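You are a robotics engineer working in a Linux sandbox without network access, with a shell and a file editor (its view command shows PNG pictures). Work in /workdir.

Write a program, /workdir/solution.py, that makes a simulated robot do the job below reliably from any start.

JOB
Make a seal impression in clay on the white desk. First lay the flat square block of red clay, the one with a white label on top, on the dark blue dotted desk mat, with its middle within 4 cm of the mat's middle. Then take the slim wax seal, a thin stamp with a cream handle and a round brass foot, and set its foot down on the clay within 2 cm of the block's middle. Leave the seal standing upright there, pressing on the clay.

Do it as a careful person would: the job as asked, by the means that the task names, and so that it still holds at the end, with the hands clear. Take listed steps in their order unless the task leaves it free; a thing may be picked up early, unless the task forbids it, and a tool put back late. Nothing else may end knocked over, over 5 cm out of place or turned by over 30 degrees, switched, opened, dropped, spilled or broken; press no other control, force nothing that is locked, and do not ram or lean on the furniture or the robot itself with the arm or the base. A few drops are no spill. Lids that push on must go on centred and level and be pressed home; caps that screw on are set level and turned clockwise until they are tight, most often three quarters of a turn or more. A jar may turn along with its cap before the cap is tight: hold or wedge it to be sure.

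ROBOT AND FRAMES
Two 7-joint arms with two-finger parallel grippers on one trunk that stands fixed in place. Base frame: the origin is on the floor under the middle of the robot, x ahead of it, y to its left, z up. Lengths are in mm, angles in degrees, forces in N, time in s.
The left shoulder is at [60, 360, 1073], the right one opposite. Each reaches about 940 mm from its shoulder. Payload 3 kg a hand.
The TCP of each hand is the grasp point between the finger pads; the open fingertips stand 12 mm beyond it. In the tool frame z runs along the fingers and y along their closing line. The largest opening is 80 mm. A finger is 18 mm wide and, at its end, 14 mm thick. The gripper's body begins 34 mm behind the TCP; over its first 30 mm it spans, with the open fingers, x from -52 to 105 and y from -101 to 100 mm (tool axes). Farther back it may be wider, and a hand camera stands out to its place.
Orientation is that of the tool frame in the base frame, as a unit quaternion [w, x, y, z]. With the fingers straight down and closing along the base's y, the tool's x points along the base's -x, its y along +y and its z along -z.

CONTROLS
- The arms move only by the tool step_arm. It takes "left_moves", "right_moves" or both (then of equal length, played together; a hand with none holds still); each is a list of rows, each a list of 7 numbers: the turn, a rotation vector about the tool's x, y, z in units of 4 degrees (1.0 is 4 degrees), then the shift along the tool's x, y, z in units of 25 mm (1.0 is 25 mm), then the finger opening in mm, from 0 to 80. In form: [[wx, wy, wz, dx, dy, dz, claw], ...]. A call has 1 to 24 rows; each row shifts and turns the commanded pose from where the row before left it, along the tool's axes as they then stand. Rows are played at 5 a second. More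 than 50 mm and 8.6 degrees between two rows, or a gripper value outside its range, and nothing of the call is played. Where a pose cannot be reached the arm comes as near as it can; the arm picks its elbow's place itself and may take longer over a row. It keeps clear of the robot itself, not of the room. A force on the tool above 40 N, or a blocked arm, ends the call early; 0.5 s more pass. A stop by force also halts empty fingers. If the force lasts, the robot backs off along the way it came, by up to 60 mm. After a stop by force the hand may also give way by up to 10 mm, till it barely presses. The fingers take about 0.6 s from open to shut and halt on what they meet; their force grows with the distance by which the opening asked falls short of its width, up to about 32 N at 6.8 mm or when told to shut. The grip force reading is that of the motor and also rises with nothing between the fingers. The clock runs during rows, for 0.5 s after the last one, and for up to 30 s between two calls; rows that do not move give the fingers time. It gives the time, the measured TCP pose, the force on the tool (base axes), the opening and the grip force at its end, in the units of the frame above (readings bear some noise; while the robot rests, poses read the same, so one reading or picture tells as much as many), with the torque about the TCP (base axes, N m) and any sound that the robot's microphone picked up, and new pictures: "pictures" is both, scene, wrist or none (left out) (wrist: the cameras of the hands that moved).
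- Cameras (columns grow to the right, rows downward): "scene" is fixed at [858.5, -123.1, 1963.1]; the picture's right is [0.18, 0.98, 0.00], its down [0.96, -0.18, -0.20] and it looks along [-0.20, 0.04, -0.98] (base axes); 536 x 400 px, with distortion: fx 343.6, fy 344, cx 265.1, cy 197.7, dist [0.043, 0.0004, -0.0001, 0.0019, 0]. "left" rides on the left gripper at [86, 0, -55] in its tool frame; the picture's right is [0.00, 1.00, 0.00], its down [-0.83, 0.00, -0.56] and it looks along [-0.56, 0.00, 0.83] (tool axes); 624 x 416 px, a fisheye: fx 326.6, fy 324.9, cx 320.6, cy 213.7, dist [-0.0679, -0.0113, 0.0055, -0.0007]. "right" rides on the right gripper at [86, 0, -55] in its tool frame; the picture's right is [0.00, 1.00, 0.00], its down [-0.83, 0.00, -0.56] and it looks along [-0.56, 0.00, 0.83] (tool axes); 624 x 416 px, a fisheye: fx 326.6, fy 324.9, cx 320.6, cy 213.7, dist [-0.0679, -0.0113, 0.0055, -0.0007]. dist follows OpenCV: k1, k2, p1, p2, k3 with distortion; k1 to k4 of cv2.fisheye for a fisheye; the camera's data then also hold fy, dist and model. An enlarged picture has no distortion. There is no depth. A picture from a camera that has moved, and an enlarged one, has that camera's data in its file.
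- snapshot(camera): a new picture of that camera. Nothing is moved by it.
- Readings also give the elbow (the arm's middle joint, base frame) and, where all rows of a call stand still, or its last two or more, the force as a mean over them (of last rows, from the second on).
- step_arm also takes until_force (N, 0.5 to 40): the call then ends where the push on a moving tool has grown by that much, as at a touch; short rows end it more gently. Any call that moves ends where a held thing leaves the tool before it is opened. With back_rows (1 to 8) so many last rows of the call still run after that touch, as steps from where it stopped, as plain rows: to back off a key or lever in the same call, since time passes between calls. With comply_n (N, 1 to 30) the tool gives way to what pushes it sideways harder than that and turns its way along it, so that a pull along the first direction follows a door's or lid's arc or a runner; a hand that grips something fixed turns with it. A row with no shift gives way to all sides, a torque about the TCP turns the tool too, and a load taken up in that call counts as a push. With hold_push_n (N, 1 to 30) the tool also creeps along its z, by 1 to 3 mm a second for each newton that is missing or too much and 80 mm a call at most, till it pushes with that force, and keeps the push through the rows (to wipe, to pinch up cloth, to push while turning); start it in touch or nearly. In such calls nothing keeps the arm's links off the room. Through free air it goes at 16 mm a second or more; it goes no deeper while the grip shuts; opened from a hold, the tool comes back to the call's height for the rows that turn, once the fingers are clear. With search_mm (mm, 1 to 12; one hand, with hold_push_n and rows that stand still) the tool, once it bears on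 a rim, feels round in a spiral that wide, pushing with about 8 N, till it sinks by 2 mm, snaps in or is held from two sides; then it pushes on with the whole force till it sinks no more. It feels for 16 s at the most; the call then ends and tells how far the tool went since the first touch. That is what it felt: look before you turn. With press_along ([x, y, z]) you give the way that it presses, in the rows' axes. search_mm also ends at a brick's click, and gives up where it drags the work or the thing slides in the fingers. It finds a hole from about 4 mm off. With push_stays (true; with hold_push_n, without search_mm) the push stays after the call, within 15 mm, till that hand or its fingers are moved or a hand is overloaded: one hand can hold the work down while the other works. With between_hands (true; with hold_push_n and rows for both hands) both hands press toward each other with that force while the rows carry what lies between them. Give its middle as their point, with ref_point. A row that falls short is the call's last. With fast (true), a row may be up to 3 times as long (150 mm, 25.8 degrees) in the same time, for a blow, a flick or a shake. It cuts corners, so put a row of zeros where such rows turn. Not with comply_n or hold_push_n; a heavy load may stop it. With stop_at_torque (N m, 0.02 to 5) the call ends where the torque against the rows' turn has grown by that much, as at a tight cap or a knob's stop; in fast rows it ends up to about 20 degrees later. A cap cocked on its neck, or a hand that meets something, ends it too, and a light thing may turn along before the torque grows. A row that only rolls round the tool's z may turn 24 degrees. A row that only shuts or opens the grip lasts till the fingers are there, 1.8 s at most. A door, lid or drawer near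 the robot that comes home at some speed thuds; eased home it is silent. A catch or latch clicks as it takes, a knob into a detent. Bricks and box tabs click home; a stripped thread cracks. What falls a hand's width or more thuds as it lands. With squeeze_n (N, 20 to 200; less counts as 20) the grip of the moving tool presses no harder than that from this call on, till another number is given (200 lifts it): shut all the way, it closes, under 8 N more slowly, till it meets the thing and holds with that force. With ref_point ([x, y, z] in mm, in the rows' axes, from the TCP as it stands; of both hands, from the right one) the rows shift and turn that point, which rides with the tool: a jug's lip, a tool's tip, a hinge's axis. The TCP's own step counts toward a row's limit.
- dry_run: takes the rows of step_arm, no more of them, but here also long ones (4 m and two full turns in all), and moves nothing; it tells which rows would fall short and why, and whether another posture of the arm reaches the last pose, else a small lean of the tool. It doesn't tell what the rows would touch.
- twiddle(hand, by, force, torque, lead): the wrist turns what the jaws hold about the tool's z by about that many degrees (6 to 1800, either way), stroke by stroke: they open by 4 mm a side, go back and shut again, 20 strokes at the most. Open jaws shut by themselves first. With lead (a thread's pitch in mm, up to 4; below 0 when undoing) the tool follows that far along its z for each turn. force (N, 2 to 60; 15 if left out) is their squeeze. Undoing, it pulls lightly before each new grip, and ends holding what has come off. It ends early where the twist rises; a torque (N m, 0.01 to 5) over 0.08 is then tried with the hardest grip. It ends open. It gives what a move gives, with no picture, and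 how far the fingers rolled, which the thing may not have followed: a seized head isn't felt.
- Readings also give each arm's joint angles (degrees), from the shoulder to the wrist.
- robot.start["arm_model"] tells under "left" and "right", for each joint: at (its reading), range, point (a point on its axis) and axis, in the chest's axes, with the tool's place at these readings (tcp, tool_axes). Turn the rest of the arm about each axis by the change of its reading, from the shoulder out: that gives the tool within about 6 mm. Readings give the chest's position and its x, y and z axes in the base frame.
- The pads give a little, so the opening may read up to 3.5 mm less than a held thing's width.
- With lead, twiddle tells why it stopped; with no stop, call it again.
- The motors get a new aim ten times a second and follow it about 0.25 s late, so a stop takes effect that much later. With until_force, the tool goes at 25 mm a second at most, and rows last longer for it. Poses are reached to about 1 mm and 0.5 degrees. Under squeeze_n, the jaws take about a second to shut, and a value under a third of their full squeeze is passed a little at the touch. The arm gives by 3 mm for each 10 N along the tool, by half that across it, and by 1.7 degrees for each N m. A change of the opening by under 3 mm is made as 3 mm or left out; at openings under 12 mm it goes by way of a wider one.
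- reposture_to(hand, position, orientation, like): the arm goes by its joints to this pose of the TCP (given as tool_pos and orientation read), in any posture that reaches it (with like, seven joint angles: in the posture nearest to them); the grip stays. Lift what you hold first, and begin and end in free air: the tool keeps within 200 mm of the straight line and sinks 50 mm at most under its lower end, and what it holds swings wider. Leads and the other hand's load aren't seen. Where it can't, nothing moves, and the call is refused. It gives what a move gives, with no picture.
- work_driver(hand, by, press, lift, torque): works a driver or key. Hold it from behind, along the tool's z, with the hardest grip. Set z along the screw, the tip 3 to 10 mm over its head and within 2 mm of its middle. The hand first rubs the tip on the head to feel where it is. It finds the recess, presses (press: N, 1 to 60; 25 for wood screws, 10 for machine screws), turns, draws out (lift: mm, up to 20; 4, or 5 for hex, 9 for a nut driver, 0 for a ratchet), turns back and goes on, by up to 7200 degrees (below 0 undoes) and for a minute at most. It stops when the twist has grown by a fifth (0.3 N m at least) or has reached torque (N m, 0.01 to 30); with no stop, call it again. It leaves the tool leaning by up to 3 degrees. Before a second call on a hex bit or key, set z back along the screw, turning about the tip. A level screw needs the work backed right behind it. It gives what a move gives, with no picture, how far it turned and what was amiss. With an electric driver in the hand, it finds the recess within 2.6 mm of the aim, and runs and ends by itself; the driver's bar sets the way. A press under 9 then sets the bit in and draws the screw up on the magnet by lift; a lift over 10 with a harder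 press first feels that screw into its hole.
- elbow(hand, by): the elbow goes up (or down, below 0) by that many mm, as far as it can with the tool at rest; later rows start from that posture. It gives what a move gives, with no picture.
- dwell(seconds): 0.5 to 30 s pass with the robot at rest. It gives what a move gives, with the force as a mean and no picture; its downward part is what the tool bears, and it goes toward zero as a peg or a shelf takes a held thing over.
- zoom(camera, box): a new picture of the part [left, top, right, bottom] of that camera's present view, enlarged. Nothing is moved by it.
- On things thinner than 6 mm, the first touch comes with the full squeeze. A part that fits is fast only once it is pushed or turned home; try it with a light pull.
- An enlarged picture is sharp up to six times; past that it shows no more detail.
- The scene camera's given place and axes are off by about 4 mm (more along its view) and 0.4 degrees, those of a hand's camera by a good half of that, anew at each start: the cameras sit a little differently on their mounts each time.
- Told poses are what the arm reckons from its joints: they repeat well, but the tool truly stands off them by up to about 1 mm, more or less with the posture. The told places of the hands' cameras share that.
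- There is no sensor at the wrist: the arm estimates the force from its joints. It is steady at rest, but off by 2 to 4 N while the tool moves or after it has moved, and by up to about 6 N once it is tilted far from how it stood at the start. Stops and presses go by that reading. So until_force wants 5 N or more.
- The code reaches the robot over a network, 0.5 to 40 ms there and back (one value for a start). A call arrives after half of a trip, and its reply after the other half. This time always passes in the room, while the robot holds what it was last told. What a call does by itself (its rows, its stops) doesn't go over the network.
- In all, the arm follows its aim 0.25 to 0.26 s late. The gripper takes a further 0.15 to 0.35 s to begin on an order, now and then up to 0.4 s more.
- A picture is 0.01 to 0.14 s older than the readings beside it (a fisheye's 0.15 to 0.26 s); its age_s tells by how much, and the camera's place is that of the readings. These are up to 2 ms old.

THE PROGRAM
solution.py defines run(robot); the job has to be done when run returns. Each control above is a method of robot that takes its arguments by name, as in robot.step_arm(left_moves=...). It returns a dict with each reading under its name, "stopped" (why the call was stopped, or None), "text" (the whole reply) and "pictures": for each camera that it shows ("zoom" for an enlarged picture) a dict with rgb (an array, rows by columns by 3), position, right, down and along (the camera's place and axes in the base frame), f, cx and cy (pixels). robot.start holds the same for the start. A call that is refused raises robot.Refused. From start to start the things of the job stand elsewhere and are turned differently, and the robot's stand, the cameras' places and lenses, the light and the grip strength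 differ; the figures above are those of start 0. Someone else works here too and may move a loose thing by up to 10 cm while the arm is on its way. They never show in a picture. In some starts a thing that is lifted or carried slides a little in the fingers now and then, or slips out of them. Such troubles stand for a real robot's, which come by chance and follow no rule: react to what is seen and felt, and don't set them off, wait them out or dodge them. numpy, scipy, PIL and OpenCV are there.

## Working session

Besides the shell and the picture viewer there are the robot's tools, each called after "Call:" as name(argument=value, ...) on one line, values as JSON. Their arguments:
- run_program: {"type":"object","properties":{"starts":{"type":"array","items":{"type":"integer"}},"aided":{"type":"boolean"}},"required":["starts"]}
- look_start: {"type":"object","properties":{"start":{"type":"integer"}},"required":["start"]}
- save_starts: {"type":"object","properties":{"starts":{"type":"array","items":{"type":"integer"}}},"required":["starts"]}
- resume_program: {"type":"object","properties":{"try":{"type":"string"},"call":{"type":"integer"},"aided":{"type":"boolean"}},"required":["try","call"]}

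Start 0 reads:
t: 0.0
left_tool_pos: [575.1, 218.5, 977.7]
left_orientation: [0.0, 0.0, 1.0, 0.0]
left_ft_force: [0.0, 0.0, 0.0]
left_wrist_torque: [0.0, 0.0, 0.0]
left_grip_width: 80.0
left_grasp_force: 0.0
left_joint angles: [10.7, 4.3, 4.7, 128.0, -0.5, 47.7, 15.7]
left_elbow: [163.0, 334.0, 1382.1]
right_tool_pos: [342.9, -669.6, 987.3]
right_orientation: [0.0, 0.001, 1.0, 0.0]
right_ft_force: [0.0, 0.0, 0.0]
right_wrist_torque: [0.0, 0.0, 0.0]
right_grip_width: 80.0
right_grasp_force: 0.1
right_joint angles: [-45.0, -15.2, -2.6, 148.8, -1.0, 46.4, -46.7]
right_elbow: [54.9, -360.1, 1400.0]
chest position: [0.1, 0.1, 1073.2]
chest axes: [[1.0, -0.0004, 0.0], [0.0004, 1.0, 0.0], [0.0, 0.0, 1.0]]
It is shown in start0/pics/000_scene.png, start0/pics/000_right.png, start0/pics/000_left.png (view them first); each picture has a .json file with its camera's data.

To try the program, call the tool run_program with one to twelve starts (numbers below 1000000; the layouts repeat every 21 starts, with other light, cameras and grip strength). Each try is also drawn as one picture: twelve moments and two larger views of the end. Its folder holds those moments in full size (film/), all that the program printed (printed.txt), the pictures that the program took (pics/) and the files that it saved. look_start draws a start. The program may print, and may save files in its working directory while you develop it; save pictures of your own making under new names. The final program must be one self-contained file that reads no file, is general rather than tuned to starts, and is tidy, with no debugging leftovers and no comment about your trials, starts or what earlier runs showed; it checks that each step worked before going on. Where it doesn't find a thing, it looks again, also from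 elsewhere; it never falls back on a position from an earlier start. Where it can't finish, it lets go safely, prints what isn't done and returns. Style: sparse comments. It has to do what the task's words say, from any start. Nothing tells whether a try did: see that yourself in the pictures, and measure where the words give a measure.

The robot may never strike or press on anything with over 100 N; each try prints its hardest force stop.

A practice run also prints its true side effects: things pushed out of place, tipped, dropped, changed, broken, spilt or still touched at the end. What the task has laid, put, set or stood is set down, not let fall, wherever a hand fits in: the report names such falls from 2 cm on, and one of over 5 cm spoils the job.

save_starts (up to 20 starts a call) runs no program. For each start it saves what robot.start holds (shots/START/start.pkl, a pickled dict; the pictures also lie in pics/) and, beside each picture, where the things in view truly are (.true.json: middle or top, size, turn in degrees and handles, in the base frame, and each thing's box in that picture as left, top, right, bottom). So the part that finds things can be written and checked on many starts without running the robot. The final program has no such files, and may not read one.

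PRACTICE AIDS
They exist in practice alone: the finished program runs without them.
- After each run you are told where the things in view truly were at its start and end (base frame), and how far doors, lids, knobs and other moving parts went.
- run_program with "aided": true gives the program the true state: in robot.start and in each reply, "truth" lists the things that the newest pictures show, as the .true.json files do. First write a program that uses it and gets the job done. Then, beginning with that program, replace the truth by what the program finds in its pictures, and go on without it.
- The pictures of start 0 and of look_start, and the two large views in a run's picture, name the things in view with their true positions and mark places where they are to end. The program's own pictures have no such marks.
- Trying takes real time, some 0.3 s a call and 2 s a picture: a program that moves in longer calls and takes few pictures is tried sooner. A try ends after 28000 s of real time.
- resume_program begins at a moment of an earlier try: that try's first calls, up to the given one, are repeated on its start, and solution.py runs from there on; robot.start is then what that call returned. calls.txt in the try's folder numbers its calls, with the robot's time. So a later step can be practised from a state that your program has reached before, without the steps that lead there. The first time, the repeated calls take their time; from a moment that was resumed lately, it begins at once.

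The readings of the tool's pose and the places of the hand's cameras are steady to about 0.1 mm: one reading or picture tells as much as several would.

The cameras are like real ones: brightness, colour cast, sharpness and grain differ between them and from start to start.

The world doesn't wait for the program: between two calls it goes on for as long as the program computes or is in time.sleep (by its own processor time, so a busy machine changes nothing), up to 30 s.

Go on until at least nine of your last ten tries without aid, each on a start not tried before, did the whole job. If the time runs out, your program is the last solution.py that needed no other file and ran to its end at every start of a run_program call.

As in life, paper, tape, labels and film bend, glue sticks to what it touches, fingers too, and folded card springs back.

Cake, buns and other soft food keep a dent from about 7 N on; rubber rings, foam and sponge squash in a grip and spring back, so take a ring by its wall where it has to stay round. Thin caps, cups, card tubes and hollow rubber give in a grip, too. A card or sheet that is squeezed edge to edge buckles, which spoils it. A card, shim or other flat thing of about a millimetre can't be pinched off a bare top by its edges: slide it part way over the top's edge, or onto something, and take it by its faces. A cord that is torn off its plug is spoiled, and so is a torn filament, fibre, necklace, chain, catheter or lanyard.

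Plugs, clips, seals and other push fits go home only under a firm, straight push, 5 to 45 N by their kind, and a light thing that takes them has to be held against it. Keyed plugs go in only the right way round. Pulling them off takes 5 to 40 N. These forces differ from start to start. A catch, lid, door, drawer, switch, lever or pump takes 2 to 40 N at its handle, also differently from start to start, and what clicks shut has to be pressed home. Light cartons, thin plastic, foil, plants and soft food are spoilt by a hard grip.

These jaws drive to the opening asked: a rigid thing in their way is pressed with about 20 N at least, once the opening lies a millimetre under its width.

```bash
cd /workdir; ls -laR . | head -50; cat start0/pics/*.json; nproc; python3 -c "import cv2, scipy, numpy; print(cv2.__version__, scipy.__version__, numpy.__version__)"; pip list 2>/dev/null
```

```text
.:
total 16
drwxr-xr-x  4 agent agent 4096 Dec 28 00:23 .
drwxr-xr-x 22 root  root  4096 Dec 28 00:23 ..
drwxr-xr-x  2 agent agent 4096 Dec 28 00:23 pics
drwxr-xr-x  3 agent agent 4096 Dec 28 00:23 start0

./pics:
total 8
drwxr-xr-x 2 agent agent 4096 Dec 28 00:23 .
drwxr-xr-x 4 agent agent 4096 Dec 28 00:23 ..

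./start0:
total 12
drwxr-xr-x 3 agent agent 4096 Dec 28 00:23 .
drwxr-xr-x 4 agent agent 4096 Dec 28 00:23 ..
drwxr-xr-x 2 agent agent 4096 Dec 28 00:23 pics

./start0/pics:
total 1148
drwxr-xr-x 2 agent agent   4096 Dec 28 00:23 .
drwxr-xr-x 3 agent agent   4096 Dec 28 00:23 ..
-rw-r--r-- 1 agent agent    272 Jan  1  1970 000_left.json
-rw-r--r-- 1 agent agent 406117 Jan  1  1970 000_left.png
-rw-r--r-- 1 agent agent    270 Jan  1  1970 000_right.json
-rw-r--r-- 1 agent agent 364964 Jan  1  1970 000_right.png
-rw-r--r-- 1 agent agent    272 Jan  1  1970 000_scene.json
-rw-r--r-- 1 agent agent 374590 Jan  1  1970 000_scene.png
{"position": [489.8, 218.1, 1033.6], "right": [0.0013, 1.0, 0.0001], "down": [0.8267, -0.0011, 0.5627], "along": [0.5627, -0.0006, -0.8267], "f": 326.6, "cx": 320.6, "cy": 213.7, "fy": 324.9, "dist": [-0.0679, -0.0113, 0.0055, -0.0007], "model": "fisheye", "age_s": 0.217}{"position": [256.4, -669.4, 1041.6], "right": [0.0028, 1.0, 0.0006], "down": [0.827, -0.0026, 0.5623], "along": [0.5623, -0.001, -0.827], "f": 326.6, "cx": 320.6, "cy": 213.7, "fy": 324.9, "dist": [-0.0679, -0.0113, 0.0055, -0.0007], "model": "fisheye", "age_s": 0.218}{"position": [858.5, -123.1, 1963.1], "right": [0.1809, 0.9835, 0.0], "down": [0.9632, -0.1771, -0.2022], "along": [-0.1988, 0.0366, -0.9794], "f": 343.6, "cx": 265.1, "cy": 197.7, "fy": 344.0, "dist": [0.043, 0.0004, -0.0001, 0.0019, 0], "model": "radial", "age_s": 0.02}2
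4.12.0 1.16.1 2.3.5
```

View /workdir/start0/pics/000_scene.png

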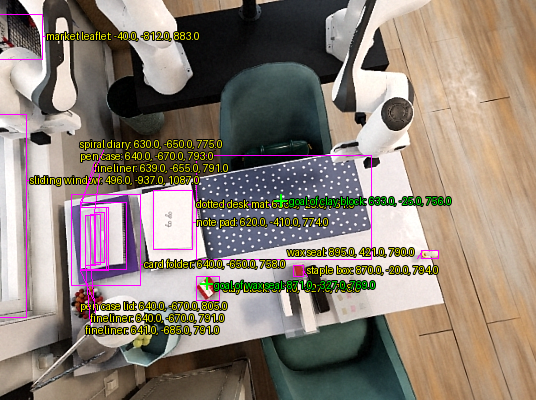

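View /workdir/start0/pics/000_left.png

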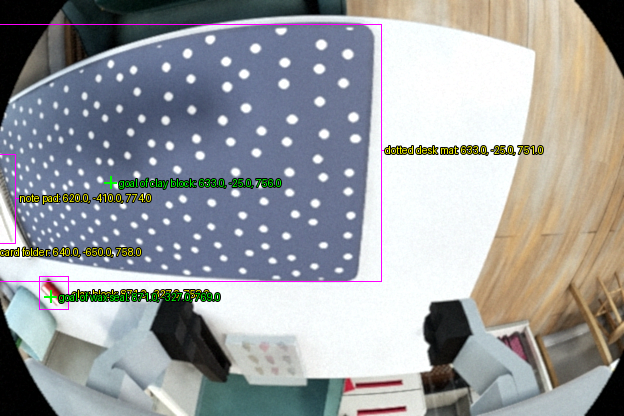

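View /workdir/start0/pics/000_right.png

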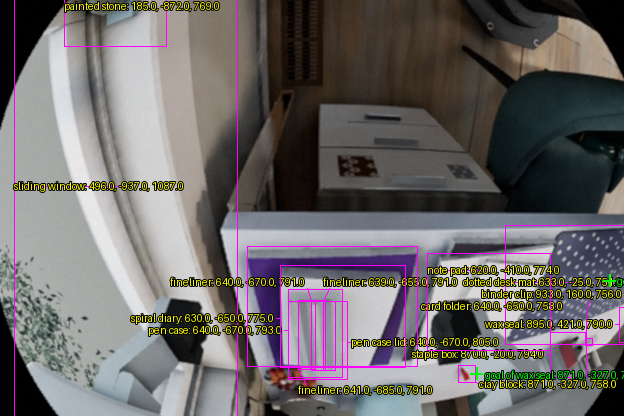

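Call:
save_starts(starts=[0,1,2,3,4,5,6,7,8,9,10,11,12,13,14,15,16,17,18,19])

```text
shots/0: start.pkl, pics/000_scene.true.json, pics/000_right.true.json, pics/000_left.true.json
shots/1: start.pkl, pics/000_scene.true.json, pics/000_right.true.json, pics/000_left.true.json
shots/2: start.pkl, pics/000_scene.true.json, pics/000_right.true.json, pics/000_left.true.json
shots/3: start.pkl, pics/000_scene.true.json, pics/000_right.true.json, pics/000_left.true.json
shots/4: start.pkl, pics/000_scene.true.json, pics/000_right.true.json, pics/000_left.true.json
shots/5: start.pkl, pics/000_scene.true.json, pics/000_right.true.json, pics/000_left.true.json
shots/6: start.pkl, pics/000_scene.true.json, pics/000_right.true.json, pics/000_left.true.json
shots/7: start.pkl, pics/000_scene.true.json, pics/000_right.true.json, pics/000_left.true.json
shots/8: start.pkl, pics/000_scene.true.json, pics/000_right.true.json, pics/000_left.true.json
shots/9: start.pkl, pics/000_scene.true.json, pics/000_right.true.json, pics/000_left.true.json
shots/10: start.pkl, pics/000_scene.true.json, pics/000_right.true.json, pics/000_left.true.json
shots/11: start.pkl, pics/000_scene.true.json, pics/000_right.true.json, pics/000_left.true.json
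shots/12: start.pkl, pics/000_scene.true.json, pics/000_right.true.json, pics/000_left.true.json
shots/13: start.pkl, pics/000_scene.true.json, pics/000_right.true.json, pics/000_left.true.json
shots/14: start.pkl, pics/000_scene.true.json, pics/000_right.true.json, pics/000_left.true.json
shots/15: start.pkl, pics/000_scene.true.json, pics/000_right.true.json, pics/000_left.true.json
shots/16: start.pkl, pics/000_scene.true.json, pics/000_right.true.json, pics/000_left.true.json
shots/17: start.pkl, pics/000_scene.true.json, pics/000_right.true.json, pics/000_left.true.json
shots/18: start.pkl, pics/000_scene.true.json, pics/000_right.true.json, pics/000_left.true.json
shots/19: start.pkl, pics/000_scene.true.json, pics/000_right.true.json, pics/000_left.true.json
```

```bash
cd /workdir; ls -R shots/0; cat shots/0/pics/000_scene.true.json; echo; python3 -c "
import pickle
s=pickle.load(open('shots/0/start.pkl','rb'))
for k,v in s.items():
    if k=='pictures':
        for c,p in v.items(): print(c,{a:(b if a!='rgb' else b.shape) for a,b in p.items()})
    else: print(k,repr(v))
"
```

```text
shots/0:
pics
start.pkl

shots/0/pics:
000_left.json
000_left.png
000_left.true.json
000_right.json
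000_right.png
000_right.true.json
000_scene.json
000_scene.png
000_scene.true.json
{"time_s": 0.0, "things": [{"name": "clay block", "centre": [871.0, -327.0, 758.0], "size": [56.0, 56.0, 16.0], "yaw": 29.0, "tilt": 0, "foot_top_z": [750.0, 766.0], "box": [196, 276, 219, 300]}, {"name": "dotted desk mat", "centre": [633.0, -25.0, 751.0], "size": [294.0, 584.0, 3.0], "yaw": 180.0, "tilt": 0, "foot_top_z": [750.0, 753.0], "box": [196, 155, 371, 259]}, {"name": "wax seal", "centre": [895.0, 421.0, 790.0], "size": [25.0, 24.0, 80.0], "yaw": 57.0, "tilt": 0, "foot_top_z": [750.0, 830.0], "box": [421, 250, 438, 258]}, {"name": "sliding window", "centre": [496.0, -937.0, 1087.0], "handles": [[496.0, -906.0, 1384.0]], "moves": "slides", "axis": [0.0, 0.0, 1.0], "now": 0.0, "shut_open": [0.0, 450.0], "box": [-13, 114, 26, 317]}, {"name": "painted stone", "centre": [185.0, -872.0, 769.0], "size": [70.0, 46.0, 57.0], "yaw": 180.0, "tilt": 0, "foot_top_z": [741.0, 798.0]}, {"name": "pen case lid", "centre": [640.0, -670.0, 805.0], "handles": [[638.0, -636.0, 805.0]], "moves": "turns", "axis": [1.0, 0.05, 0.0], "pivot": [641.0, -700.0, 805.0], "now": -0.0, "shut_open": [0.0, 110.0], "box": [80, 207, 106, 270]}, {"name": "fineliner", "centre": [639.0, -655.0, 791.0], "size": [170.0, 10.0, 10.0], "yaw": -177.0, "tilt": 0, "foot_top_z": [786.0, 795.0], "box": [94, 212, 104, 262]}, {"name": "fineliner", "centre": [640.0, -670.0, 791.0], "size": [170.0, 10.0, 10.0], "yaw": -177.0, "tilt": 0, "foot_top_z": [786.0, 795.0], "box": [90, 214, 100, 264]}, {"name": "pen case", "centre": [640.0, -670.0, 793.0], "size": [200.0, 60.0, 19.0], "yaw": -177.0, "tilt": 0, "foot_top_z": [784.0, 803.0], "box": [80, 207, 108, 270]}, {"name": "fineliner", "centre": [641.0, -685.0, 791.0], "size": [170.0, 10.0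, 10.0], "yaw": -177.0, "tilt": 0, "foot_top_z": [786.0, 795.0], "box": [85, 215, 95, 265]}, {"name": "spiral diary", "centre": [630.0, -650.0, 775.0], "size": [210.0, 140.0, 18.0], "yaw": 176.0, "tilt": 0, "foot_top_z": [766.0, 784.0], "box": [80, 202, 126, 269]}, {"name": "card folder", "centre": [640.0, -650.0, 758.0], "size": [270.0, 200.0, 16.0], "yaw": -178.0, "tilt": 0, "foot_top_z": [750.0, 766.0], "box": [71, 194, 140, 285]}, {"name": "staple box", "centre": [870.0, -20.0, 794.0], "size": [34.0, 22.0, 80.0], "yaw": 180.0, "tilt": 0, "foot_top_z": [754.0, 834.0], "box": [293, 265, 303, 276]}, {"name": "market leaflet", "centre": [-40.0, -812.0, 883.0], "corners": [[-100.0, -819.0, 881.0], [20.0, -819.0, 889.0], [20.0, -782.0, 797.0], [-100.0, -782.0, 797.0]], "top_z": 976.0, "own_corners": [[20.0, -782.0, 797.0], [-100.0, -782.0, 797.0], [-100.0, -819.0, 976.0], [20.0, -819.0, 976.0]], "lies_open": 0.21, "box": [-3, 14, 42, 59]}, {"name": "binder clip", "centre": [933.0, 160.0, 756.0], "size": [20.0, 13.0, 9.0], "yaw": -158.0, "tilt": 0, "foot_top_z": [752.0, 761.0]}, {"name": "note pad", "centre": [620.0, -410.0, 774.0], "size": [200.0, 130.0, 8.0], "yaw": 171.0, "tilt": 0, "foot_top_z": [770.0, 778.0], "box": [153, 190, 192, 249]}]}
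stopped None
text 't: 0.0\nleft_tool_pos: [575.1, 218.5, 977.7]\nleft_orientation: [0.0, 0.0, 1.0, 0.0]\nleft_ft_force: [0.0, 0.0, 0.0]\nleft_wrist_torque: [0.0, 0.0, 0.0]\nleft_grip_width: 80.0\nleft_grasp_force: 0.0\nleft_joint angles: [10.7, 4.3, 4.7, 128.0, -0.5, 47.7, 15.7]\nleft_elbow: [163.0, 334.0, 1382.1]\nright_tool_pos: [342.9, -669.6, 987.3]\nright_orientation: [0.0, 0.001, 1.0, 0.0]\nright_ft_force: [0.0, 0.0, 0.0]\nright_wrist_torque: [0.0, 0.0, 0.0]\nright_grip_width: 80.0\nright_grasp_force: 0.1\nright_joint angles: [-45.0, -15.2, -2.6, 148.8, -1.0, 46.4, -46.7]\nright_elbow: [54.9, -360.1, 1400.0]\nchest position: [0.1, 0.1, 1073.2]\nchest axes: [[1.0, -0.0004, 0.0], [0.0004, 1.0, 0.0], [0.0, 0.0, 1.0]]'
t 0.0
left_tool_pos [575.1, 218.5, 977.7]
left_orientation [0.0, 0.0, 1.0, 0.0]
left_ft_force [0.0, 0.0, 0.0]
left_wrist_torque [0.0, 0.0, 0.0]
left_grip_width 80.0
left_grasp_force 0.0
left_joint angles [10.7, 4.3, 4.7, 128.0, -0.5, 47.7, 15.7]
left_elbow [163.0, 334.0, 1382.1]
right_tool_pos [342.9, -669.6, 987.3]
right_orientation [0.0, 0.001, 1.0, 0.0]
right_ft_force [0.0, 0.0, 0.0]
right_wrist_torque [0.0, 0.0, 0.0]
right_grip_width 80.0
right_grasp_force 0.1
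right_joint angles [-45.0, -15.2, -2.6, 148.8, -1.0, 46.4, -46.7]
right_elbow [54.9, -360.1, 1400.0]
chest position [0.1, 0.1, 1073.2]
chest axes [[1.0, -0.0004, 0.0], [0.0004, 1.0, 0.0], [0.0, 0.0, 1.0]]
scene {'position': array([ 858.5, -123.1, 1963.1]), 'right': array([0.1809, 0.9835, 0.    ]), 'down': array([ 0.9632, -0.1771, -0.2022]), 'along': array([-0.1988,  0.0366, -0.9794]), 'f': 343.6, 'cx': 265.1, 'cy': 197.7, 'fy': 344.0, 'dist': array([ 0.043 ,  0.0004, -0.0001,  0.0019,  0.    ]), 'model': 'radial', 'age_s': 0.02, 'rgb': (400, 536, 3)}
right {'position': array([ 256.4, -669.4, 1041.6]), 'right': array([2.8e-03, 1.0e+00, 6.0e-04]), 'down': array([ 0.827 , -0.0026,  0.5623]), 'along': array([ 0.5623, -0.001 , -0.827 ]), 'f': 326.6, 'cx': 320.6, 'cy': 213.7, 'fy': 324.9, 'dist': array([-0.0679, -0.0113,  0.0055, -0.0007]), 'model': 'fisheye', 'age_s': 0.218, 'rgb': (416, 624, 3)}
left {'position': array([ 489.8,  218.1, 1033.6]), 'right': array([1.3e-03, 1.0e+00, 1.0e-04]), 'down': array([ 0.8267, -0.0011,  0.5627]), 'along': array([ 5.627e-01, -6.000e-04, -8.267e-01]), 'f': 326.6, 'cx': 320.6, 'cy': 213.7, 'fy': 324.9, 'dist': array([-0.0679, -0.0113,  0.0055, -0.0007]), 'model': 'fisheye', 'age_s': 0.217, 'rgb': (416, 624, 3)}
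arm_model {'left': {'at': [10.67, 4.34, 4.71, 127.95, -0.46, 47.7, 15.68], 'range': [[-164.0, 164.0], [-99.0, 99.0], [-164.0, 164.0], [6.0, 174.0], [-164.0, 164.0], [-33.0, 179.0], [-209.0, 119.0]], 'point': [[60.0, 360.0, 0.0], [60.0, 360.0, 0.0], [83.5, 355.6, 315.1], [162.8, 333.7, 308.9], [490.0, 242.6, 111.6], [490.0, 242.6, 111.6], [574.7, 218.8, 4.6]], 'axis': [[0.0, 0.0, -1.0], [0.1851, 0.9827, 0.0], [-0.0743, 0.014, -0.9971], [0.265, 0.9642, -0.0062], [-0.7123, 0.2001, 0.6727], [0.2702, 0.9628, -0.0003], [-0.0003, 0.0004, 1.0]], 'slides': [False, False, False, False, False, False, False], 'tcp': [574.7, 218.7, -95.4], 'tool_axes': [[-1.0, 0.0, -0.0003], [0.0, 1.0, -0.0004], [0.0003, -0.0004, -1.0]]}, 'right': {'at': [-44.95, -15.23, -2.62, 148.82, -0.95, 46.41, -46.74], 'range': [[-164.0, 164.0], [-99.0, 99.0], [-164.0, 164.0], [6.0, 174.0], [-164.0, 164.0], [-33.0, 179.0], [-209.0, 119.0]], 'point': [[60.0, -360.0, 0.0], [60.0, -360.0, 0.0], [1.3, -301.4, 304.9], [54.9, -360.2, 326.6], [283.0, -605.4, 121.4], [283.0, -605.4, 121.4], [343.2, -669.6, 14.4]], 'axis': [[0.0, 0.0, 1.0], [0.7065, 0.7077, 0.0], [-0.1859, 0.1856, 0.9649], [0.737, 0.6758, 0.012], [0.4954, -0.5281, -0.6897], [0.7293, 0.6842, 0.0], [-0.0002, 0.0002, -1.0]], 'slides': [False, False, False, False, False, False, False], 'tcp': [343.2, -669.6, -85.6], 'tool_axes': [[-1.0, 0.0015, 0.0002], [0.0015, 1.0, 0.0002], [-0.0002, 0.0002, -1.0]]}}
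```

Call:
save_starts(starts=[20,21,22,23,24,25,26,27,28,29,30,31,32,33,34,35,36,37,38,39])

```text
shots/20: start.pkl, pics/000_scene.true.json, pics/000_right.true.json, pics/000_left.true.json
shots/21: start.pkl, pics/000_scene.true.json, pics/000_right.true.json, pics/000_left.true.json
shots/22: start.pkl, pics/000_scene.true.json, pics/000_right.true.json, pics/000_left.true.json
shots/23: start.pkl, pics/000_scene.true.json, pics/000_right.true.json, pics/000_left.true.json
shots/24: start.pkl, pics/000_scene.true.json, pics/000_right.true.json, pics/000_left.true.json
shots/25: start.pkl, pics/000_scene.true.json, pics/000_right.true.json, pics/000_left.true.json
shots/26: start.pkl, pics/000_scene.true.json, pics/000_right.true.json, pics/000_left.true.json
shots/27: start.pkl, pics/000_scene.true.json, pics/000_right.true.json, pics/000_left.true.json
shots/28: start.pkl, pics/000_scene.true.json, pics/000_right.true.json, pics/000_left.true.json
shots/29: start.pkl, pics/000_scene.true.json, pics/000_right.true.json, pics/000_left.true.json
shots/30: start.pkl, pics/000_scene.true.json, pics/000_right.true.json, pics/000_left.true.json
shots/31: start.pkl, pics/000_scene.true.json, pics/000_right.true.json, pics/000_left.true.json
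shots/32: start.pkl, pics/000_scene.true.json, pics/000_right.true.json, pics/000_left.true.json
shots/33: start.pkl, pics/000_scene.true.json, pics/000_right.true.json, pics/000_left.true.json
shots/34: start.pkl, pics/000_scene.true.json, pics/000_right.true.json, pics/000_left.true.json
shots/35: start.pkl, pics/000_scene.true.json, pics/000_right.true.json, pics/000_left.true.json
shots/36: start.pkl, pics/000_scene.true.json, pics/000_right.true.json, pics/000_left.true.json
shots/37: start.pkl, pics/000_scene.true.json, pics/000_right.true.json, pics/000_left.true.json
shots/38: start.pkl, pics/000_scene.true.json, pics/000_right.true.json, pics/000_left.true.json
shots/39: start.pkl, pics/000_scene.true.json, pics/000_right.true.json, pics/000_left.true.json
```

```bash
cd /workdir; cat > summ.py <<'E'
import pickle,json,glob,os,sys
for i in sorted(int(os.path.basename(d)) for d in glob.glob('shots/*')):
    s=pickle.load(open(f'shots/{i}/start.pkl','rb'))
    T={}
    for c in ['left','right','scene']:
        for t in json.load(open(f'shots/{i}/pics/000_{c}.true.json'))['things']:
            T[t['name']]=t
    print(i,'L',s['left_tool_pos'],'R',s['right_tool_pos'],'cam',s['pictures']['scene']['position'],s['pictures']['scene']['f'],s['pictures']['scene']['rgb'].shape, s['chest position'])
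    for n in ['clay block','wax seal','dotted desk mat']:
        t=T.get(n)
        print('    ',n,t and (t['centre'],t['size'],t['yaw'],t['tilt'],t.get('box')))
E
python3 summ.py
```

```text
0 L [575.1, 218.5, 977.7] R [342.9, -669.6, 987.3] cam [ 858.5 -123.1 1963.1] 343.6 (400, 536, 3) [0.1, 0.1, 1073.2]
     clay block ([871.0, -327.0, 758.0], [56.0, 56.0, 16.0], 29.0, 0, [196, 276, 219, 300])
     wax seal ([895.0, 421.0, 790.0], [25.0, 24.0, 80.0], 57.0, 0, [421, 250, 438, 258])
     dotted desk mat ([633.0, -25.0, 751.0], [294.0, 584.0, 3.0], 180.0, 0, [196, 155, 371, 259])
1 L [586.9, 113.5, 953.6] R [555.9, -296.1, 1050.8] cam [ 531.    70.  1787.1] 445.4 (400, 536, 3) [-0.0, -0.1, 1072.9]
     clay block ([917.0, -340.0, 758.0], [56.0, 56.0, 16.0], 90.0, 0, [380, 104, 409, 130])
     wax seal ([816.0, 348.0, 790.0], [25.0, 24.0, 80.0], -174.0, 0, [111, 204, 130, 221])
     dotted desk mat ([683.0, -75.0, 751.0], [294.0, 584.0, 3.0], 180.0, 0, [180, 149, 452, 313])
2 L [482.0, 57.8, 1031.7] R [390.8, -334.3, 1036.4] cam [ 519.4  -79.6 1824.2] 468.2 (400, 536, 3) [0.2, 0.1, 1072.9]
     clay block ([871.0, -398.0, 758.0], [56.0, 56.0, 16.0], 11.0, 0, [400, 85, 429, 112])
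     wax seal ([548.0, 210.0, 790.0], [25.0, 24.0, 80.0], -148.0, 0, [124, 207, 144, 219])
     dotted desk mat ([633.0, -125.0, 751.0], [294.0, 584.0, 3.0], 180.0, 0, [156, 116, 419, 267])
3 L [519.7, 142.6, 997.2] R [502.0, -371.6, 965.1] cam [ 733.2 -188.8 1813.4] 257.1 (400, 536, 3) [-0.1, 0.1, 1073.0]
     clay block ([926.0, -372.0, 758.0], [56.0, 56.0, 16.0], 99.0, 0, [266, 307, 285, 330])
     wax seal ([762.0, 349.0, 790.0], [25.0, 24.0, 80.0], 102.0, 0, [341, 142, 352, 154])
     dotted desk mat ([633.0, -75.0, 751.0], [294.0, 584.0, 3.0], 180.0, 0, [190, 139, 329, 291])
4 L [532.7, 131.3, 1057.3] R [318.3, -691.4, 995.3] cam [ 814.  -124.4 1951.6] 383.2 (400, 536, 3) [-0.1, -0.0, 1073.0]
     clay block ([834.0, -368.0, 758.0], [56.0, 56.0, 16.0], 119.0, 0, [170, 290, 195, 316])
     wax seal ([542.0, 354.0, 790.0], [25.0, 24.0, 80.0], -12.0, 0, [409, 196, 426, 209])
     dotted desk mat ([633.0, -75.0, 751.0], [294.0, 584.0, 3.0], 180.0, 0, [184, 189, 376, 285])
5 L [479.5, 68.9, 1011.6] R [300.0, -704.0, 960.1] cam [ 787.3  -11.8 1933.8] 425.3 (400, 536, 3) [-0.0, 0.2, 1073.1]
     clay block ([923.0, -395.0, 758.0], [56.0, 56.0, 16.0], -85.0, 0, [103, 295, 132, 323])
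     wax seal ([583.0, 262.0, 790.0], [25.0, 24.0, 80.0], -9.0, 0, [388, 289, 406, 301])
     dotted desk mat ([633.0, -125.0, 751.0], [294.0, 584.0, 3.0], 180.0, 0, [139, 168, 371, 348])
6 L [566.6, 120.7, 974.8] R [486.5, -354.7, 979.7] cam [ 752.   174.3 2178.4] 533.9 (400, 536, 3) [0.1, -0.0, 1073.1]
     clay block ([898.0, -382.0, 758.0], [56.0, 56.0, 16.0], -48.0, 0, [97, 157, 122, 181])
     wax seal ([537.0, 265.0, 790.0], [25.0, 24.0, 80.0], -20.0, 0, [353, 280, 367, 290])
     dotted desk mat ([633.0, -125.0, 751.0], [294.0, 584.0, 3.0], 180.0, 0, [141, 80, 330, 307])
7 L [674.7, 111.0, 1016.8] R [582.8, -376.7, 1024.8] cam [ 773.4   34.6 2183.7] 533.9 (400, 536, 3) [-0.0, 0.1, 1073.0]
     clay block ([885.0, -343.0, 758.0], [56.0, 56.0, 16.0], -48.0, 0, [122, 185, 144, 208])
     wax seal ([529.0, 292.0, 790.0], [25.0, 24.0, 80.0], -24.0, 0, [395, 250, 411, 260])
     dotted desk mat ([633.0, -75.0, 751.0], [294.0, 584.0, 3.0], 180.0, 0, [156, 86, 347, 306])
8 L [478.9, 75.7, 961.0] R [409.4, -359.0, 1041.8] cam [ 561.  -115.5 1874.7] 343.7 (400, 536, 3) [0.1, 0.0, 1073.0]
     clay block ([911.0, -455.0, 758.0], [56.0, 56.0, 16.0], 114.0, 0, [402, 202, 425, 223])
     wax seal ([606.0, 296.0, 790.0], [25.0, 24.0, 80.0], -79.0, 0, [174, 110, 187, 124])
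     dotted desk mat ([633.0, -125.0, 751.0], [294.0, 584.0, 3.0], 180.0, 0, [190, 111, 374, 297])
9 L [602.2, 173.9, 1044.9] R [438.2, -337.2, 1053.7] cam [ 869.8  139.7 1730.5] 340.2 (400, 536, 3) [-0.1, 0.1, 1073.0]
     clay block ([840.0, -388.0, 758.0], [56.0, 56.0, 16.0], 109.0, 0, [140, 168, 166, 192])
     wax seal ([825.0, 261.0, 790.0], [25.0, 24.0, 80.0], 122.0, 0, [304, 339, 317, 352])
     dotted desk mat ([633.0, -125.0, 751.0], [294.0, 584.0, 3.0], 180.0, 0, [165, 108, 365, 302])
10 L [533.7, 124.4, 970.3] R [503.8, -376.7, 1043.2] cam [ 941.3  -48.3 1743.1] 419.7 (400, 536, 3) [-0.1, -0.1, 1073.1]
     clay block ([871.0, -409.0, 758.0], [56.0, 56.0, 16.0], -127.0, 0, [99, 277, 134, 312])
     wax seal ([694.0, 239.0, 790.0], [25.0, 24.0, 80.0], -96.0, 0, [401, 266, 422, 282])
     dotted desk mat ([633.0, -75.0, 751.0], [294.0, 584.0, 3.0], 180.0, 0, [149, 153, 405, 310])
11 L [590.1, 269.1, 1016.9] R [502.0, -272.1, 1057.8] cam [ 520.   173.8 1796.7] 460.4 (400, 536, 3) [-0.0, 0.1, 1073.0]
     clay block ([845.0, -284.0, 758.0], [56.0, 56.0, 16.0], 28.0, 0, [361, 105, 393, 135])
     wax seal ([889.0, 390.0, 790.0], [25.0, 24.0, 80.0], -16.0, 0, [97, 208, 118, 226])
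     dotted desk mat ([633.0, -25.0, 751.0], [294.0, 584.0, 3.0], 180.0, 0, [182, 139, 465, 337])
12 L [492.9, 146.1, 983.7] R [533.1, -421.2, 1036.8] cam [ 721.3 -154.6 1801.3] 292.6 (400, 536, 3) [-0.1, -0.1, 1073.2]
     clay block ([859.0, -383.0, 758.0], [56.0, 56.0, 16.0], -137.0, 0, [242, 308, 259, 327])
     wax seal ([665.0, 304.0, 790.0], [25.0, 24.0, 80.0], 7.0, 0, [330, 124, 342, 138])
     dotted desk mat ([633.0, -75.0, 751.0], [294.0, 584.0, 3.0], 180.0, 0, [175, 122, 342, 296])
13 L [553.3, 166.7, 954.8] R [334.6, -677.5, 1015.6] cam [ 859.  -184.9 1971.2] 351.5 (400, 536, 3) [0.0, -0.1, 1073.0]
     clay block ([907.0, -363.0, 758.0], [56.0, 56.0, 16.0], 73.0, 0, [207, 284, 225, 302])
     wax seal ([798.0, 401.0, 790.0], [25.0, 24.0, 80.0], -142.0, 0, [421, 202, 438, 212])
     dotted desk mat ([633.0, -25.0, 751.0], [294.0, 584.0, 3.0], 180.0, 0, [205, 139, 385, 251])
14 L [587.5, 122.8, 967.7] R [522.1, -423.8, 1031.3] cam [ 990.4 -128.4 1801.4] 430.2 (400, 536, 3) [-0.1, -0.1, 1072.9]
     clay block ([893.0, -433.0, 758.0], [56.0, 56.0, 16.0], 18.0, 0, [107, 322, 140, 356])
     wax seal ([599.0, 313.0, 790.0], [25.0, 24.0, 80.0], 54.0, 0, [401, 167, 419, 187])
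     dotted desk mat ([683.0, -75.0, 751.0], [294.0, 584.0, 3.0], 180.0, 0, [147, 167, 391, 306])
15 L [512.3, 96.3, 1034.9] R [557.8, -339.4, 972.3] cam [ 967.6   20.6 1712.4] 445.5 (400, 536, 3) [0.0, 0.3, 1073.0]
     clay block ([841.0, -324.0, 758.0], [56.0, 56.0, 16.0], -130.0, 0, [98, 282, 135, 319])
     wax seal ([656.0, 291.0, 790.0], [25.0, 24.0, 80.0], 36.0, 0, [407, 258, 430, 278])
     dotted desk mat ([633.0, -75.0, 751.0], [294.0, 584.0, 3.0], 180.0, 0, [109, 156, 385, 321])
16 L [562.1, 96.6, 1003.6] R [294.7, -708.3, 1008.1] cam [ 634.9 -111.9 1965.4] 374.6 (400, 536, 3) [-0.1, 0.1, 1073.0]
     clay block ([899.0, -423.0, 758.0], [56.0, 56.0, 16.0], -54.0, 0, [174, 78, 199, 104])
     wax seal ([641.0, 261.0, 790.0], [25.0, 24.0, 80.0], 149.0, 0, [265, 298, 272, 313])
     dotted desk mat ([633.0, -125.0, 751.0], [294.0, 584.0, 3.0], 180.0, 0, [224, 92, 316, 274])
17 L [582.0, 142.8, 1024.3] R [289.7, -712.2, 979.6] cam [ 947.5 -240.5 1895.1] 359.4 (400, 536, 3) [0.0, -0.0, 1073.0]
     clay block ([833.0, -470.0, 758.0], [56.0, 56.0, 16.0], 104.0, 0, [173, 278, 196, 303])
     wax seal ([875.0, 277.0, 790.0], [25.0, 24.0, 80.0], 148.0, 0, [413, 242, 431, 253])
     dotted desk mat ([633.0, -125.0, 751.0], [294.0, 584.0, 3.0], 180.0, 0, [184, 149, 374, 269])
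18 L [570.2, 181.8, 1029.5] R [310.5, -696.8, 973.8] cam [1022.8 -373.8 1888.1] 405.7 (400, 536, 3) [-0.1, -0.1, 1073.2]
     clay block ([927.0, -422.0, 758.0], [56.0, 56.0, 16.0], -51.0, 0, [214, 343, 238, 368])
     wax seal ([833.0, 312.0, 790.0], [25.0, 24.0, 80.0], -19.0, 0, [362, 135, 375, 153])
     dotted desk mat ([633.0, -75.0, 751.0], [294.0, 584.0, 3.0], 180.0, 0, [133, 109, 332, 299])
19 L [595.5, 129.5, 958.9] R [328.3, -683.0, 993.8] cam [ 776.1 -381.9 1929.3] 381.3 (400, 536, 3) [-0.1, -0.0, 1073.1]
     clay block ([884.0, -347.0, 758.0], [56.0, 56.0, 16.0], 155.0, 0, [283, 329, 305, 353])
     wax seal ([614.0, 333.0, 790.0], [25.0, 24.0, 80.0], -139.0, 0, [411, 137, 427, 152])
     dotted desk mat ([633.0, -25.0, 751.0], [294.0, 584.0, 3.0], 180.0, 0, [232, 131, 431, 302])
20 L [546.7, 145.2, 1015.6] R [497.8, -395.5, 979.7] cam [ 876.4   31.7 1711.6] 417.9 (400, 536, 3) [0.1, -0.0, 1073.1]
     clay block ([859.0, -370.0, 758.0], [56.0, 56.0, 16.0], 161.0, 0, [142, 179, 172, 208])
     wax seal ([736.0, 188.0, 790.0], [25.0, 24.0, 80.0], 90.0, 0, [355, 332, 374, 345])
     dotted desk mat ([633.0, -125.0, 751.0], [294.0, 584.0, 3.0], 180.0, 0, [173, 91, 427, 343])
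21 L [627.8, 218.9, 961.8] R [343.7, -669.6, 1018.6] cam [ 799.8 -259.8 1968.5] 330.5 (400, 536, 3) [0.1, 0.3, 1073.0]
     clay block ([871.0, -327.0, 758.0], [56.0, 56.0, 16.0], 29.0, 0, [251, 283, 272, 305])
     wax seal ([895.0, 421.0, 790.0], [25.0, 24.0, 80.0], 57.0, 0, [422, 167, 438, 179])
     dotted desk mat ([633.0, -25.0, 751.0], [294.0, 584.0, 3.0], 180.0, 0, [204, 119, 372, 269])
22 L [513.7, 144.0, 1028.1] R [330.3, -681.2, 1039.7] cam [ 768.9   85.2 1946.2] 263.1 (400, 536, 3) [-0.0, 0.1, 1072.8]
     clay block ([917.0, -340.0, 758.0], [56.0, 56.0, 16.0], 90.0, 0, [186, 188, 202, 204])
     wax seal ([816.0, 348.0, 790.0], [25.0, 24.0, 80.0], -174.0, 0, [282, 326, 290, 337])
     dotted desk mat ([683.0, -75.0, 751.0], [294.0, 584.0, 3.0], 180.0, 0, [210, 157, 326, 299])
23 L [596.6, 105.8, 976.5] R [290.6, -710.7, 1031.2] cam [ 440.5 -509.9 1894.7] 515.7 (400, 536, 3) [-0.1, 0.1, 1072.9]
     clay block ([871.0, -398.0, 758.0], [56.0, 56.0, 16.0], 11.0, 0, [406, 246, 442, 281])
     wax seal ([548.0, 210.0, 790.0], [25.0, 24.0, 80.0], -148.0, 0, [187, 74, 200, 99])
     dotted desk mat ([633.0, -125.0, 751.0], [294.0, 584.0, 3.0], 180.0, 0, [179, 79, 388, 338])
24 L [563.5, 192.6, 1024.5] R [322.7, -687.5, 1030.5] cam [ 754.9  -33.5 1977.1] 429.0 (400, 536, 3) [0.1, -0.2, 1073.0]
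     clay block ([926.0, -372.0, 758.0], [56.0, 56.0, 16.0], 99.0, 0, [145, 312, 171, 340])
     wax seal ([762.0, 349.0, 790.0], [25.0, 24.0, 80.0], 102.0, 0, [394, 211, 410, 221])
     dotted desk mat ([633.0, -75.0, 751.0], [294.0, 584.0, 3.0], 180.0, 0, [135, 138, 354, 272])
25 L [664.1, 173.9, 971.3] R [562.3, -394.5, 1038.8] cam [ 556.8  226.9 1827.2] 337.7 (400, 536, 3) [0.0, -0.1, 1073.2]
     clay block ([834.0, -368.0, 758.0], [56.0, 56.0, 16.0], 119.0, 0, [197, 98, 217, 117])
     wax seal ([542.0, 354.0, 790.0], [25.0, 24.0, 80.0], -12.0, 0, [259, 331, 268, 343])
     dotted desk mat ([633.0, -75.0, 751.0], [294.0, 584.0, 3.0], 180.0, 0, [193, 111, 304, 289])
26 L [481.9, 56.5, 1038.7] R [530.9, -346.5, 1023.2] cam [ 830.9 -235.1 1812.1] 303.8 (400, 536, 3) [-0.1, 0.2, 1072.9]
     clay block ([923.0, -395.0, 758.0], [56.0, 56.0, 16.0], -85.0, 0, [229, 311, 253, 338])
     wax seal ([583.0, 262.0, 790.0], [25.0, 24.0, 80.0], -9.0, 0, [341, 129, 352, 143])
     dotted desk mat ([633.0, -125.0, 751.0], [294.0, 584.0, 3.0], 180.0, 0, [173, 134, 353, 287])
27 L [481.5, 59.8, 959.0] R [468.6, -325.7, 987.0] cam [ 641.  -120.6 1854.3] 282.0 (400, 536, 3) [-0.1, 0.1, 1072.8]
     clay block ([898.0, -382.0, 758.0], [56.0, 56.0, 16.0], -49.0, 0, [241, 302, 259, 321])
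     wax seal ([537.0, 265.0, 790.0], [25.0, 24.0, 80.0], -21.0, 0, [329, 130, 340, 142])
     dotted desk mat ([633.0, -125.0, 751.0], [294.0, 584.0, 3.0], 180.0, 0, [183, 143, 347, 290])
28 L [670.5, 185.1, 952.2] R [585.8, -374.1, 1002.6] cam [ 581.9  171.7 2180.6] 514.5 (400, 536, 3) [0.0, -0.0, 1073.0]
     clay block ([885.0, -343.0, 758.0], [56.0, 56.0, 16.0], -48.0, 0, [176, 79, 202, 105])
     wax seal ([529.0, 292.0, 790.0], [25.0, 24.0, 80.0], -24.0, 0, [269, 331, 279, 343])
     dotted desk mat ([633.0, -75.0, 751.0], [294.0, 584.0, 3.0], 180.0, 0, [188, 91, 326, 309])
29 L [482.3, 50.8, 1015.0] R [290.8, -710.3, 1051.2] cam [ 919.4 -379.6 1936.3] 359.6 (400, 536, 3) [0.0, 0.0, 1072.9]
     clay block ([911.0, -455.0, 758.0], [56.0, 56.0, 16.0], 114.0, 0, [229, 327, 254, 355])
     wax seal ([606.0, 296.0, 790.0], [25.0, 24.0, 80.0], -79.0, 0, [427, 183, 444, 197])
     dotted desk mat ([633.0, -125.0, 751.0], [294.0, 584.0, 3.0], 180.0, 0, [226, 172, 415, 294])
30 L [632.3, 146.2, 986.0] R [501.6, -393.0, 1037.2] cam [ 749.5  -27.5 1779.3] 405.5 (400, 536, 3) [-0.3, 0.0, 1073.0]
     clay block ([840.0, -388.0, 758.0], [56.0, 56.0, 16.0], 109.0, 0, [118, 145, 147, 173])
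     wax seal ([825.0, 261.0, 790.0], [25.0, 24.0, 80.0], 123.0, 0, [332, 311, 347, 328])
     dotted desk mat ([633.0, -125.0, 751.0], [294.0, 584.0, 3.0], 180.0, 0, [141, 48, 389, 276])
31 L [406.6, 51.6, 1061.0] R [300.8, -703.7, 1042.0] cam [ 763.7 -358.8 1931.5] 358.4 (400, 536, 3) [0.1, 0.1, 1073.0]
     clay block ([871.0, -409.0, 758.0], [56.0, 56.0, 16.0], -127.0, 0, [254, 314, 276, 338])
     wax seal ([694.0, 239.0, 790.0], [25.0, 24.0, 80.0], -96.0, 0, [424, 192, 442, 204])
     dotted desk mat ([633.0, -75.0, 751.0], [294.0, 584.0, 3.0], 180.0, 0, [237, 149, 433, 291])
32 L [660.6, 205.2, 1024.1] R [535.6, -316.9, 999.6] cam [ 832.8   35.7 1795. ] 439.9 (400, 536, 3) [0.2, -0.1, 1072.9]
     clay block ([845.0, -284.0, 758.0], [56.0, 56.0, 16.0], 28.0, 0, [118, 316, 155, 352])
     wax seal ([889.0, 390.0, 790.0], [25.0, 24.0, 80.0], -16.0, 0, [415, 247, 438, 259])
     dotted desk mat ([633.0, -25.0, 751.0], [294.0, 584.0, 3.0], 180.0, 0, [84, 116, 353, 309])
33 L [479.4, 72.6, 1021.5] R [312.3, -695.2, 975.3] cam [ 906.  -177.6 1913.5] 393.8 (400, 536, 3) [-0.1, 0.0, 1073.0]
     clay block ([859.0, -383.0, 758.0], [56.0, 56.0, 16.0], -137.0, 0, [177, 288, 205, 317])
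     wax seal ([665.0, 304.0, 790.0], [25.0, 24.0, 80.0], 7.0, 0, [413, 210, 431, 223])
     dotted desk mat ([633.0, -75.0, 751.0], [294.0, 584.0, 3.0], 180.0, 0, [194, 167, 394, 274])
34 L [604.3, 191.1, 1045.1] R [459.8, -313.0, 963.6] cam [ 729.    67.1 1837.6] 296.0 (400, 536, 3) [-0.1, -0.0, 1073.1]
     clay block ([907.0, -363.0, 758.0], [56.0, 56.0, 16.0], 73.0, 0, [215, 79, 234, 99])
     wax seal ([798.0, 401.0, 790.0], [25.0, 24.0, 80.0], -142.0, 0, [248, 294, 256, 307])
     dotted desk mat ([633.0, -25.0, 751.0], [294.0, 584.0, 3.0], 180.0, 0, [258, 101, 339, 261])
35 L [480.6, 67.3, 993.8] R [303.4, -702.2, 969.1] cam [ 936.3 -244.4 1923.8] 397.9 (400, 536, 3) [0.1, -0.4, 1073.1]
     clay block ([893.0, -433.0, 758.0], [56.0, 56.0, 16.0], 18.0, 0, [184, 309, 210, 336])
     wax seal ([599.0, 313.0, 790.0], [25.0, 24.0, 80.0], 54.0, 0, [425, 179, 442, 194])
     dotted desk mat ([683.0, -75.0, 751.0], [294.0, 584.0, 3.0], 180.0, 0, [210, 176, 417, 297])
36 L [672.5, 126.5, 970.3] R [449.7, -300.9, 1026.4] cam [ 739.9   91.2 1766.4] 408.8 (400, 536, 3) [-0.1, -0.1, 1073.0]
     clay block ([841.0, -324.0, 758.0], [56.0, 56.0, 16.0], -130.0, 0, [101, 176, 127, 201])
     wax seal ([656.0, 291.0, 790.0], [25.0, 24.0, 80.0], 36.0, 0, [342, 299, 359, 313])
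     dotted desk mat ([633.0, -75.0, 751.0], [294.0, 584.0, 3.0], 180.0, 0, [123, 83, 326, 320])
37 L [658.9, 162.4, 1039.4] R [294.3, -708.1, 1016.4] cam [ 563.8 -438.8 1942.2] 487.1 (400, 536, 3) [0.2, -0.0, 1072.9]
     clay block ([899.0, -423.0, 758.0], [56.0, 56.0, 16.0], -54.0, 0, [384, 283, 417, 316])
     wax seal ([641.0, 261.0, 790.0], [25.0, 24.0, 80.0], 149.0, 0, [210, 68, 222, 90])
     dotted desk mat ([633.0, -125.0, 751.0], [294.0, 584.0, 3.0], 180.0, 0, [172, 102, 350, 350])
38 L [479.9, 72.8, 1017.4] R [508.8, -434.5, 1001.3] cam [ 936.3 -204.8 1771.4] 410.8 (400, 536, 3) [-0.0, -0.1, 1073.3]
     clay block ([833.0, -470.0, 758.0], [56.0, 56.0, 16.0], 104.0, 0, [127, 325, 161, 360])
     wax seal ([875.0, 277.0, 790.0], [25.0, 24.0, 80.0], 148.0, 0, [409, 188, 429, 205])
     dotted desk mat ([633.0, -125.0, 751.0], [294.0, 584.0, 3.0], 180.0, 0, [106, 106, 355, 307])
39 L [514.4, 140.8, 1010.9] R [459.1, -320.1, 1004.9] cam [ 981.3  -35.7 1787.2] 403.4 (400, 536, 3) [0.0, 0.1, 1073.0]
     clay block ([927.0, -422.0, 758.0], [56.0, 56.0, 16.0], -51.0, 0, [97, 284, 129, 315])
     wax seal ([833.0, 312.0, 790.0], [25.0, 24.0, 80.0], -19.0, 0, [409, 304, 431, 317])
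     dotted desk mat ([633.0, -75.0, 751.0], [294.0, 584.0, 3.0], 180.0, 0, [153, 147, 384, 282])
```

```bash
cd /workdir; mkdir -p view; cat > mont.py <<'E'
import pickle,sys,cv2,numpy as np
ids=[int(a) for a in sys.argv[3:]]
cam=sys.argv[1]
ims=[]
for i in ids:
    s=pickle.load(open(f'shots/{i}/start.pkl','rb'))
    im=np.ascontiguousarray(s['pictures'][cam]['rgb'][:,:,::-1])
    cv2.putText(im,str(i),(5,20),0,0.7,(0,255,255),2)
    ims.append(im)
while len(ims)%3: ims.append(ims[0]*0)
cv2.imwrite(sys.argv[2],np.vstack([np.hstack(ims[k:k+3]) for k in range(0,len(ims),3)]))
E
python3 mont.py scene view/m0.png 0 1 2 3 4 5 6 7 8; python3 mont.py scene view/m1.png 9 10 11 12 13 14 15 16 17
```

```text
(no output)
```

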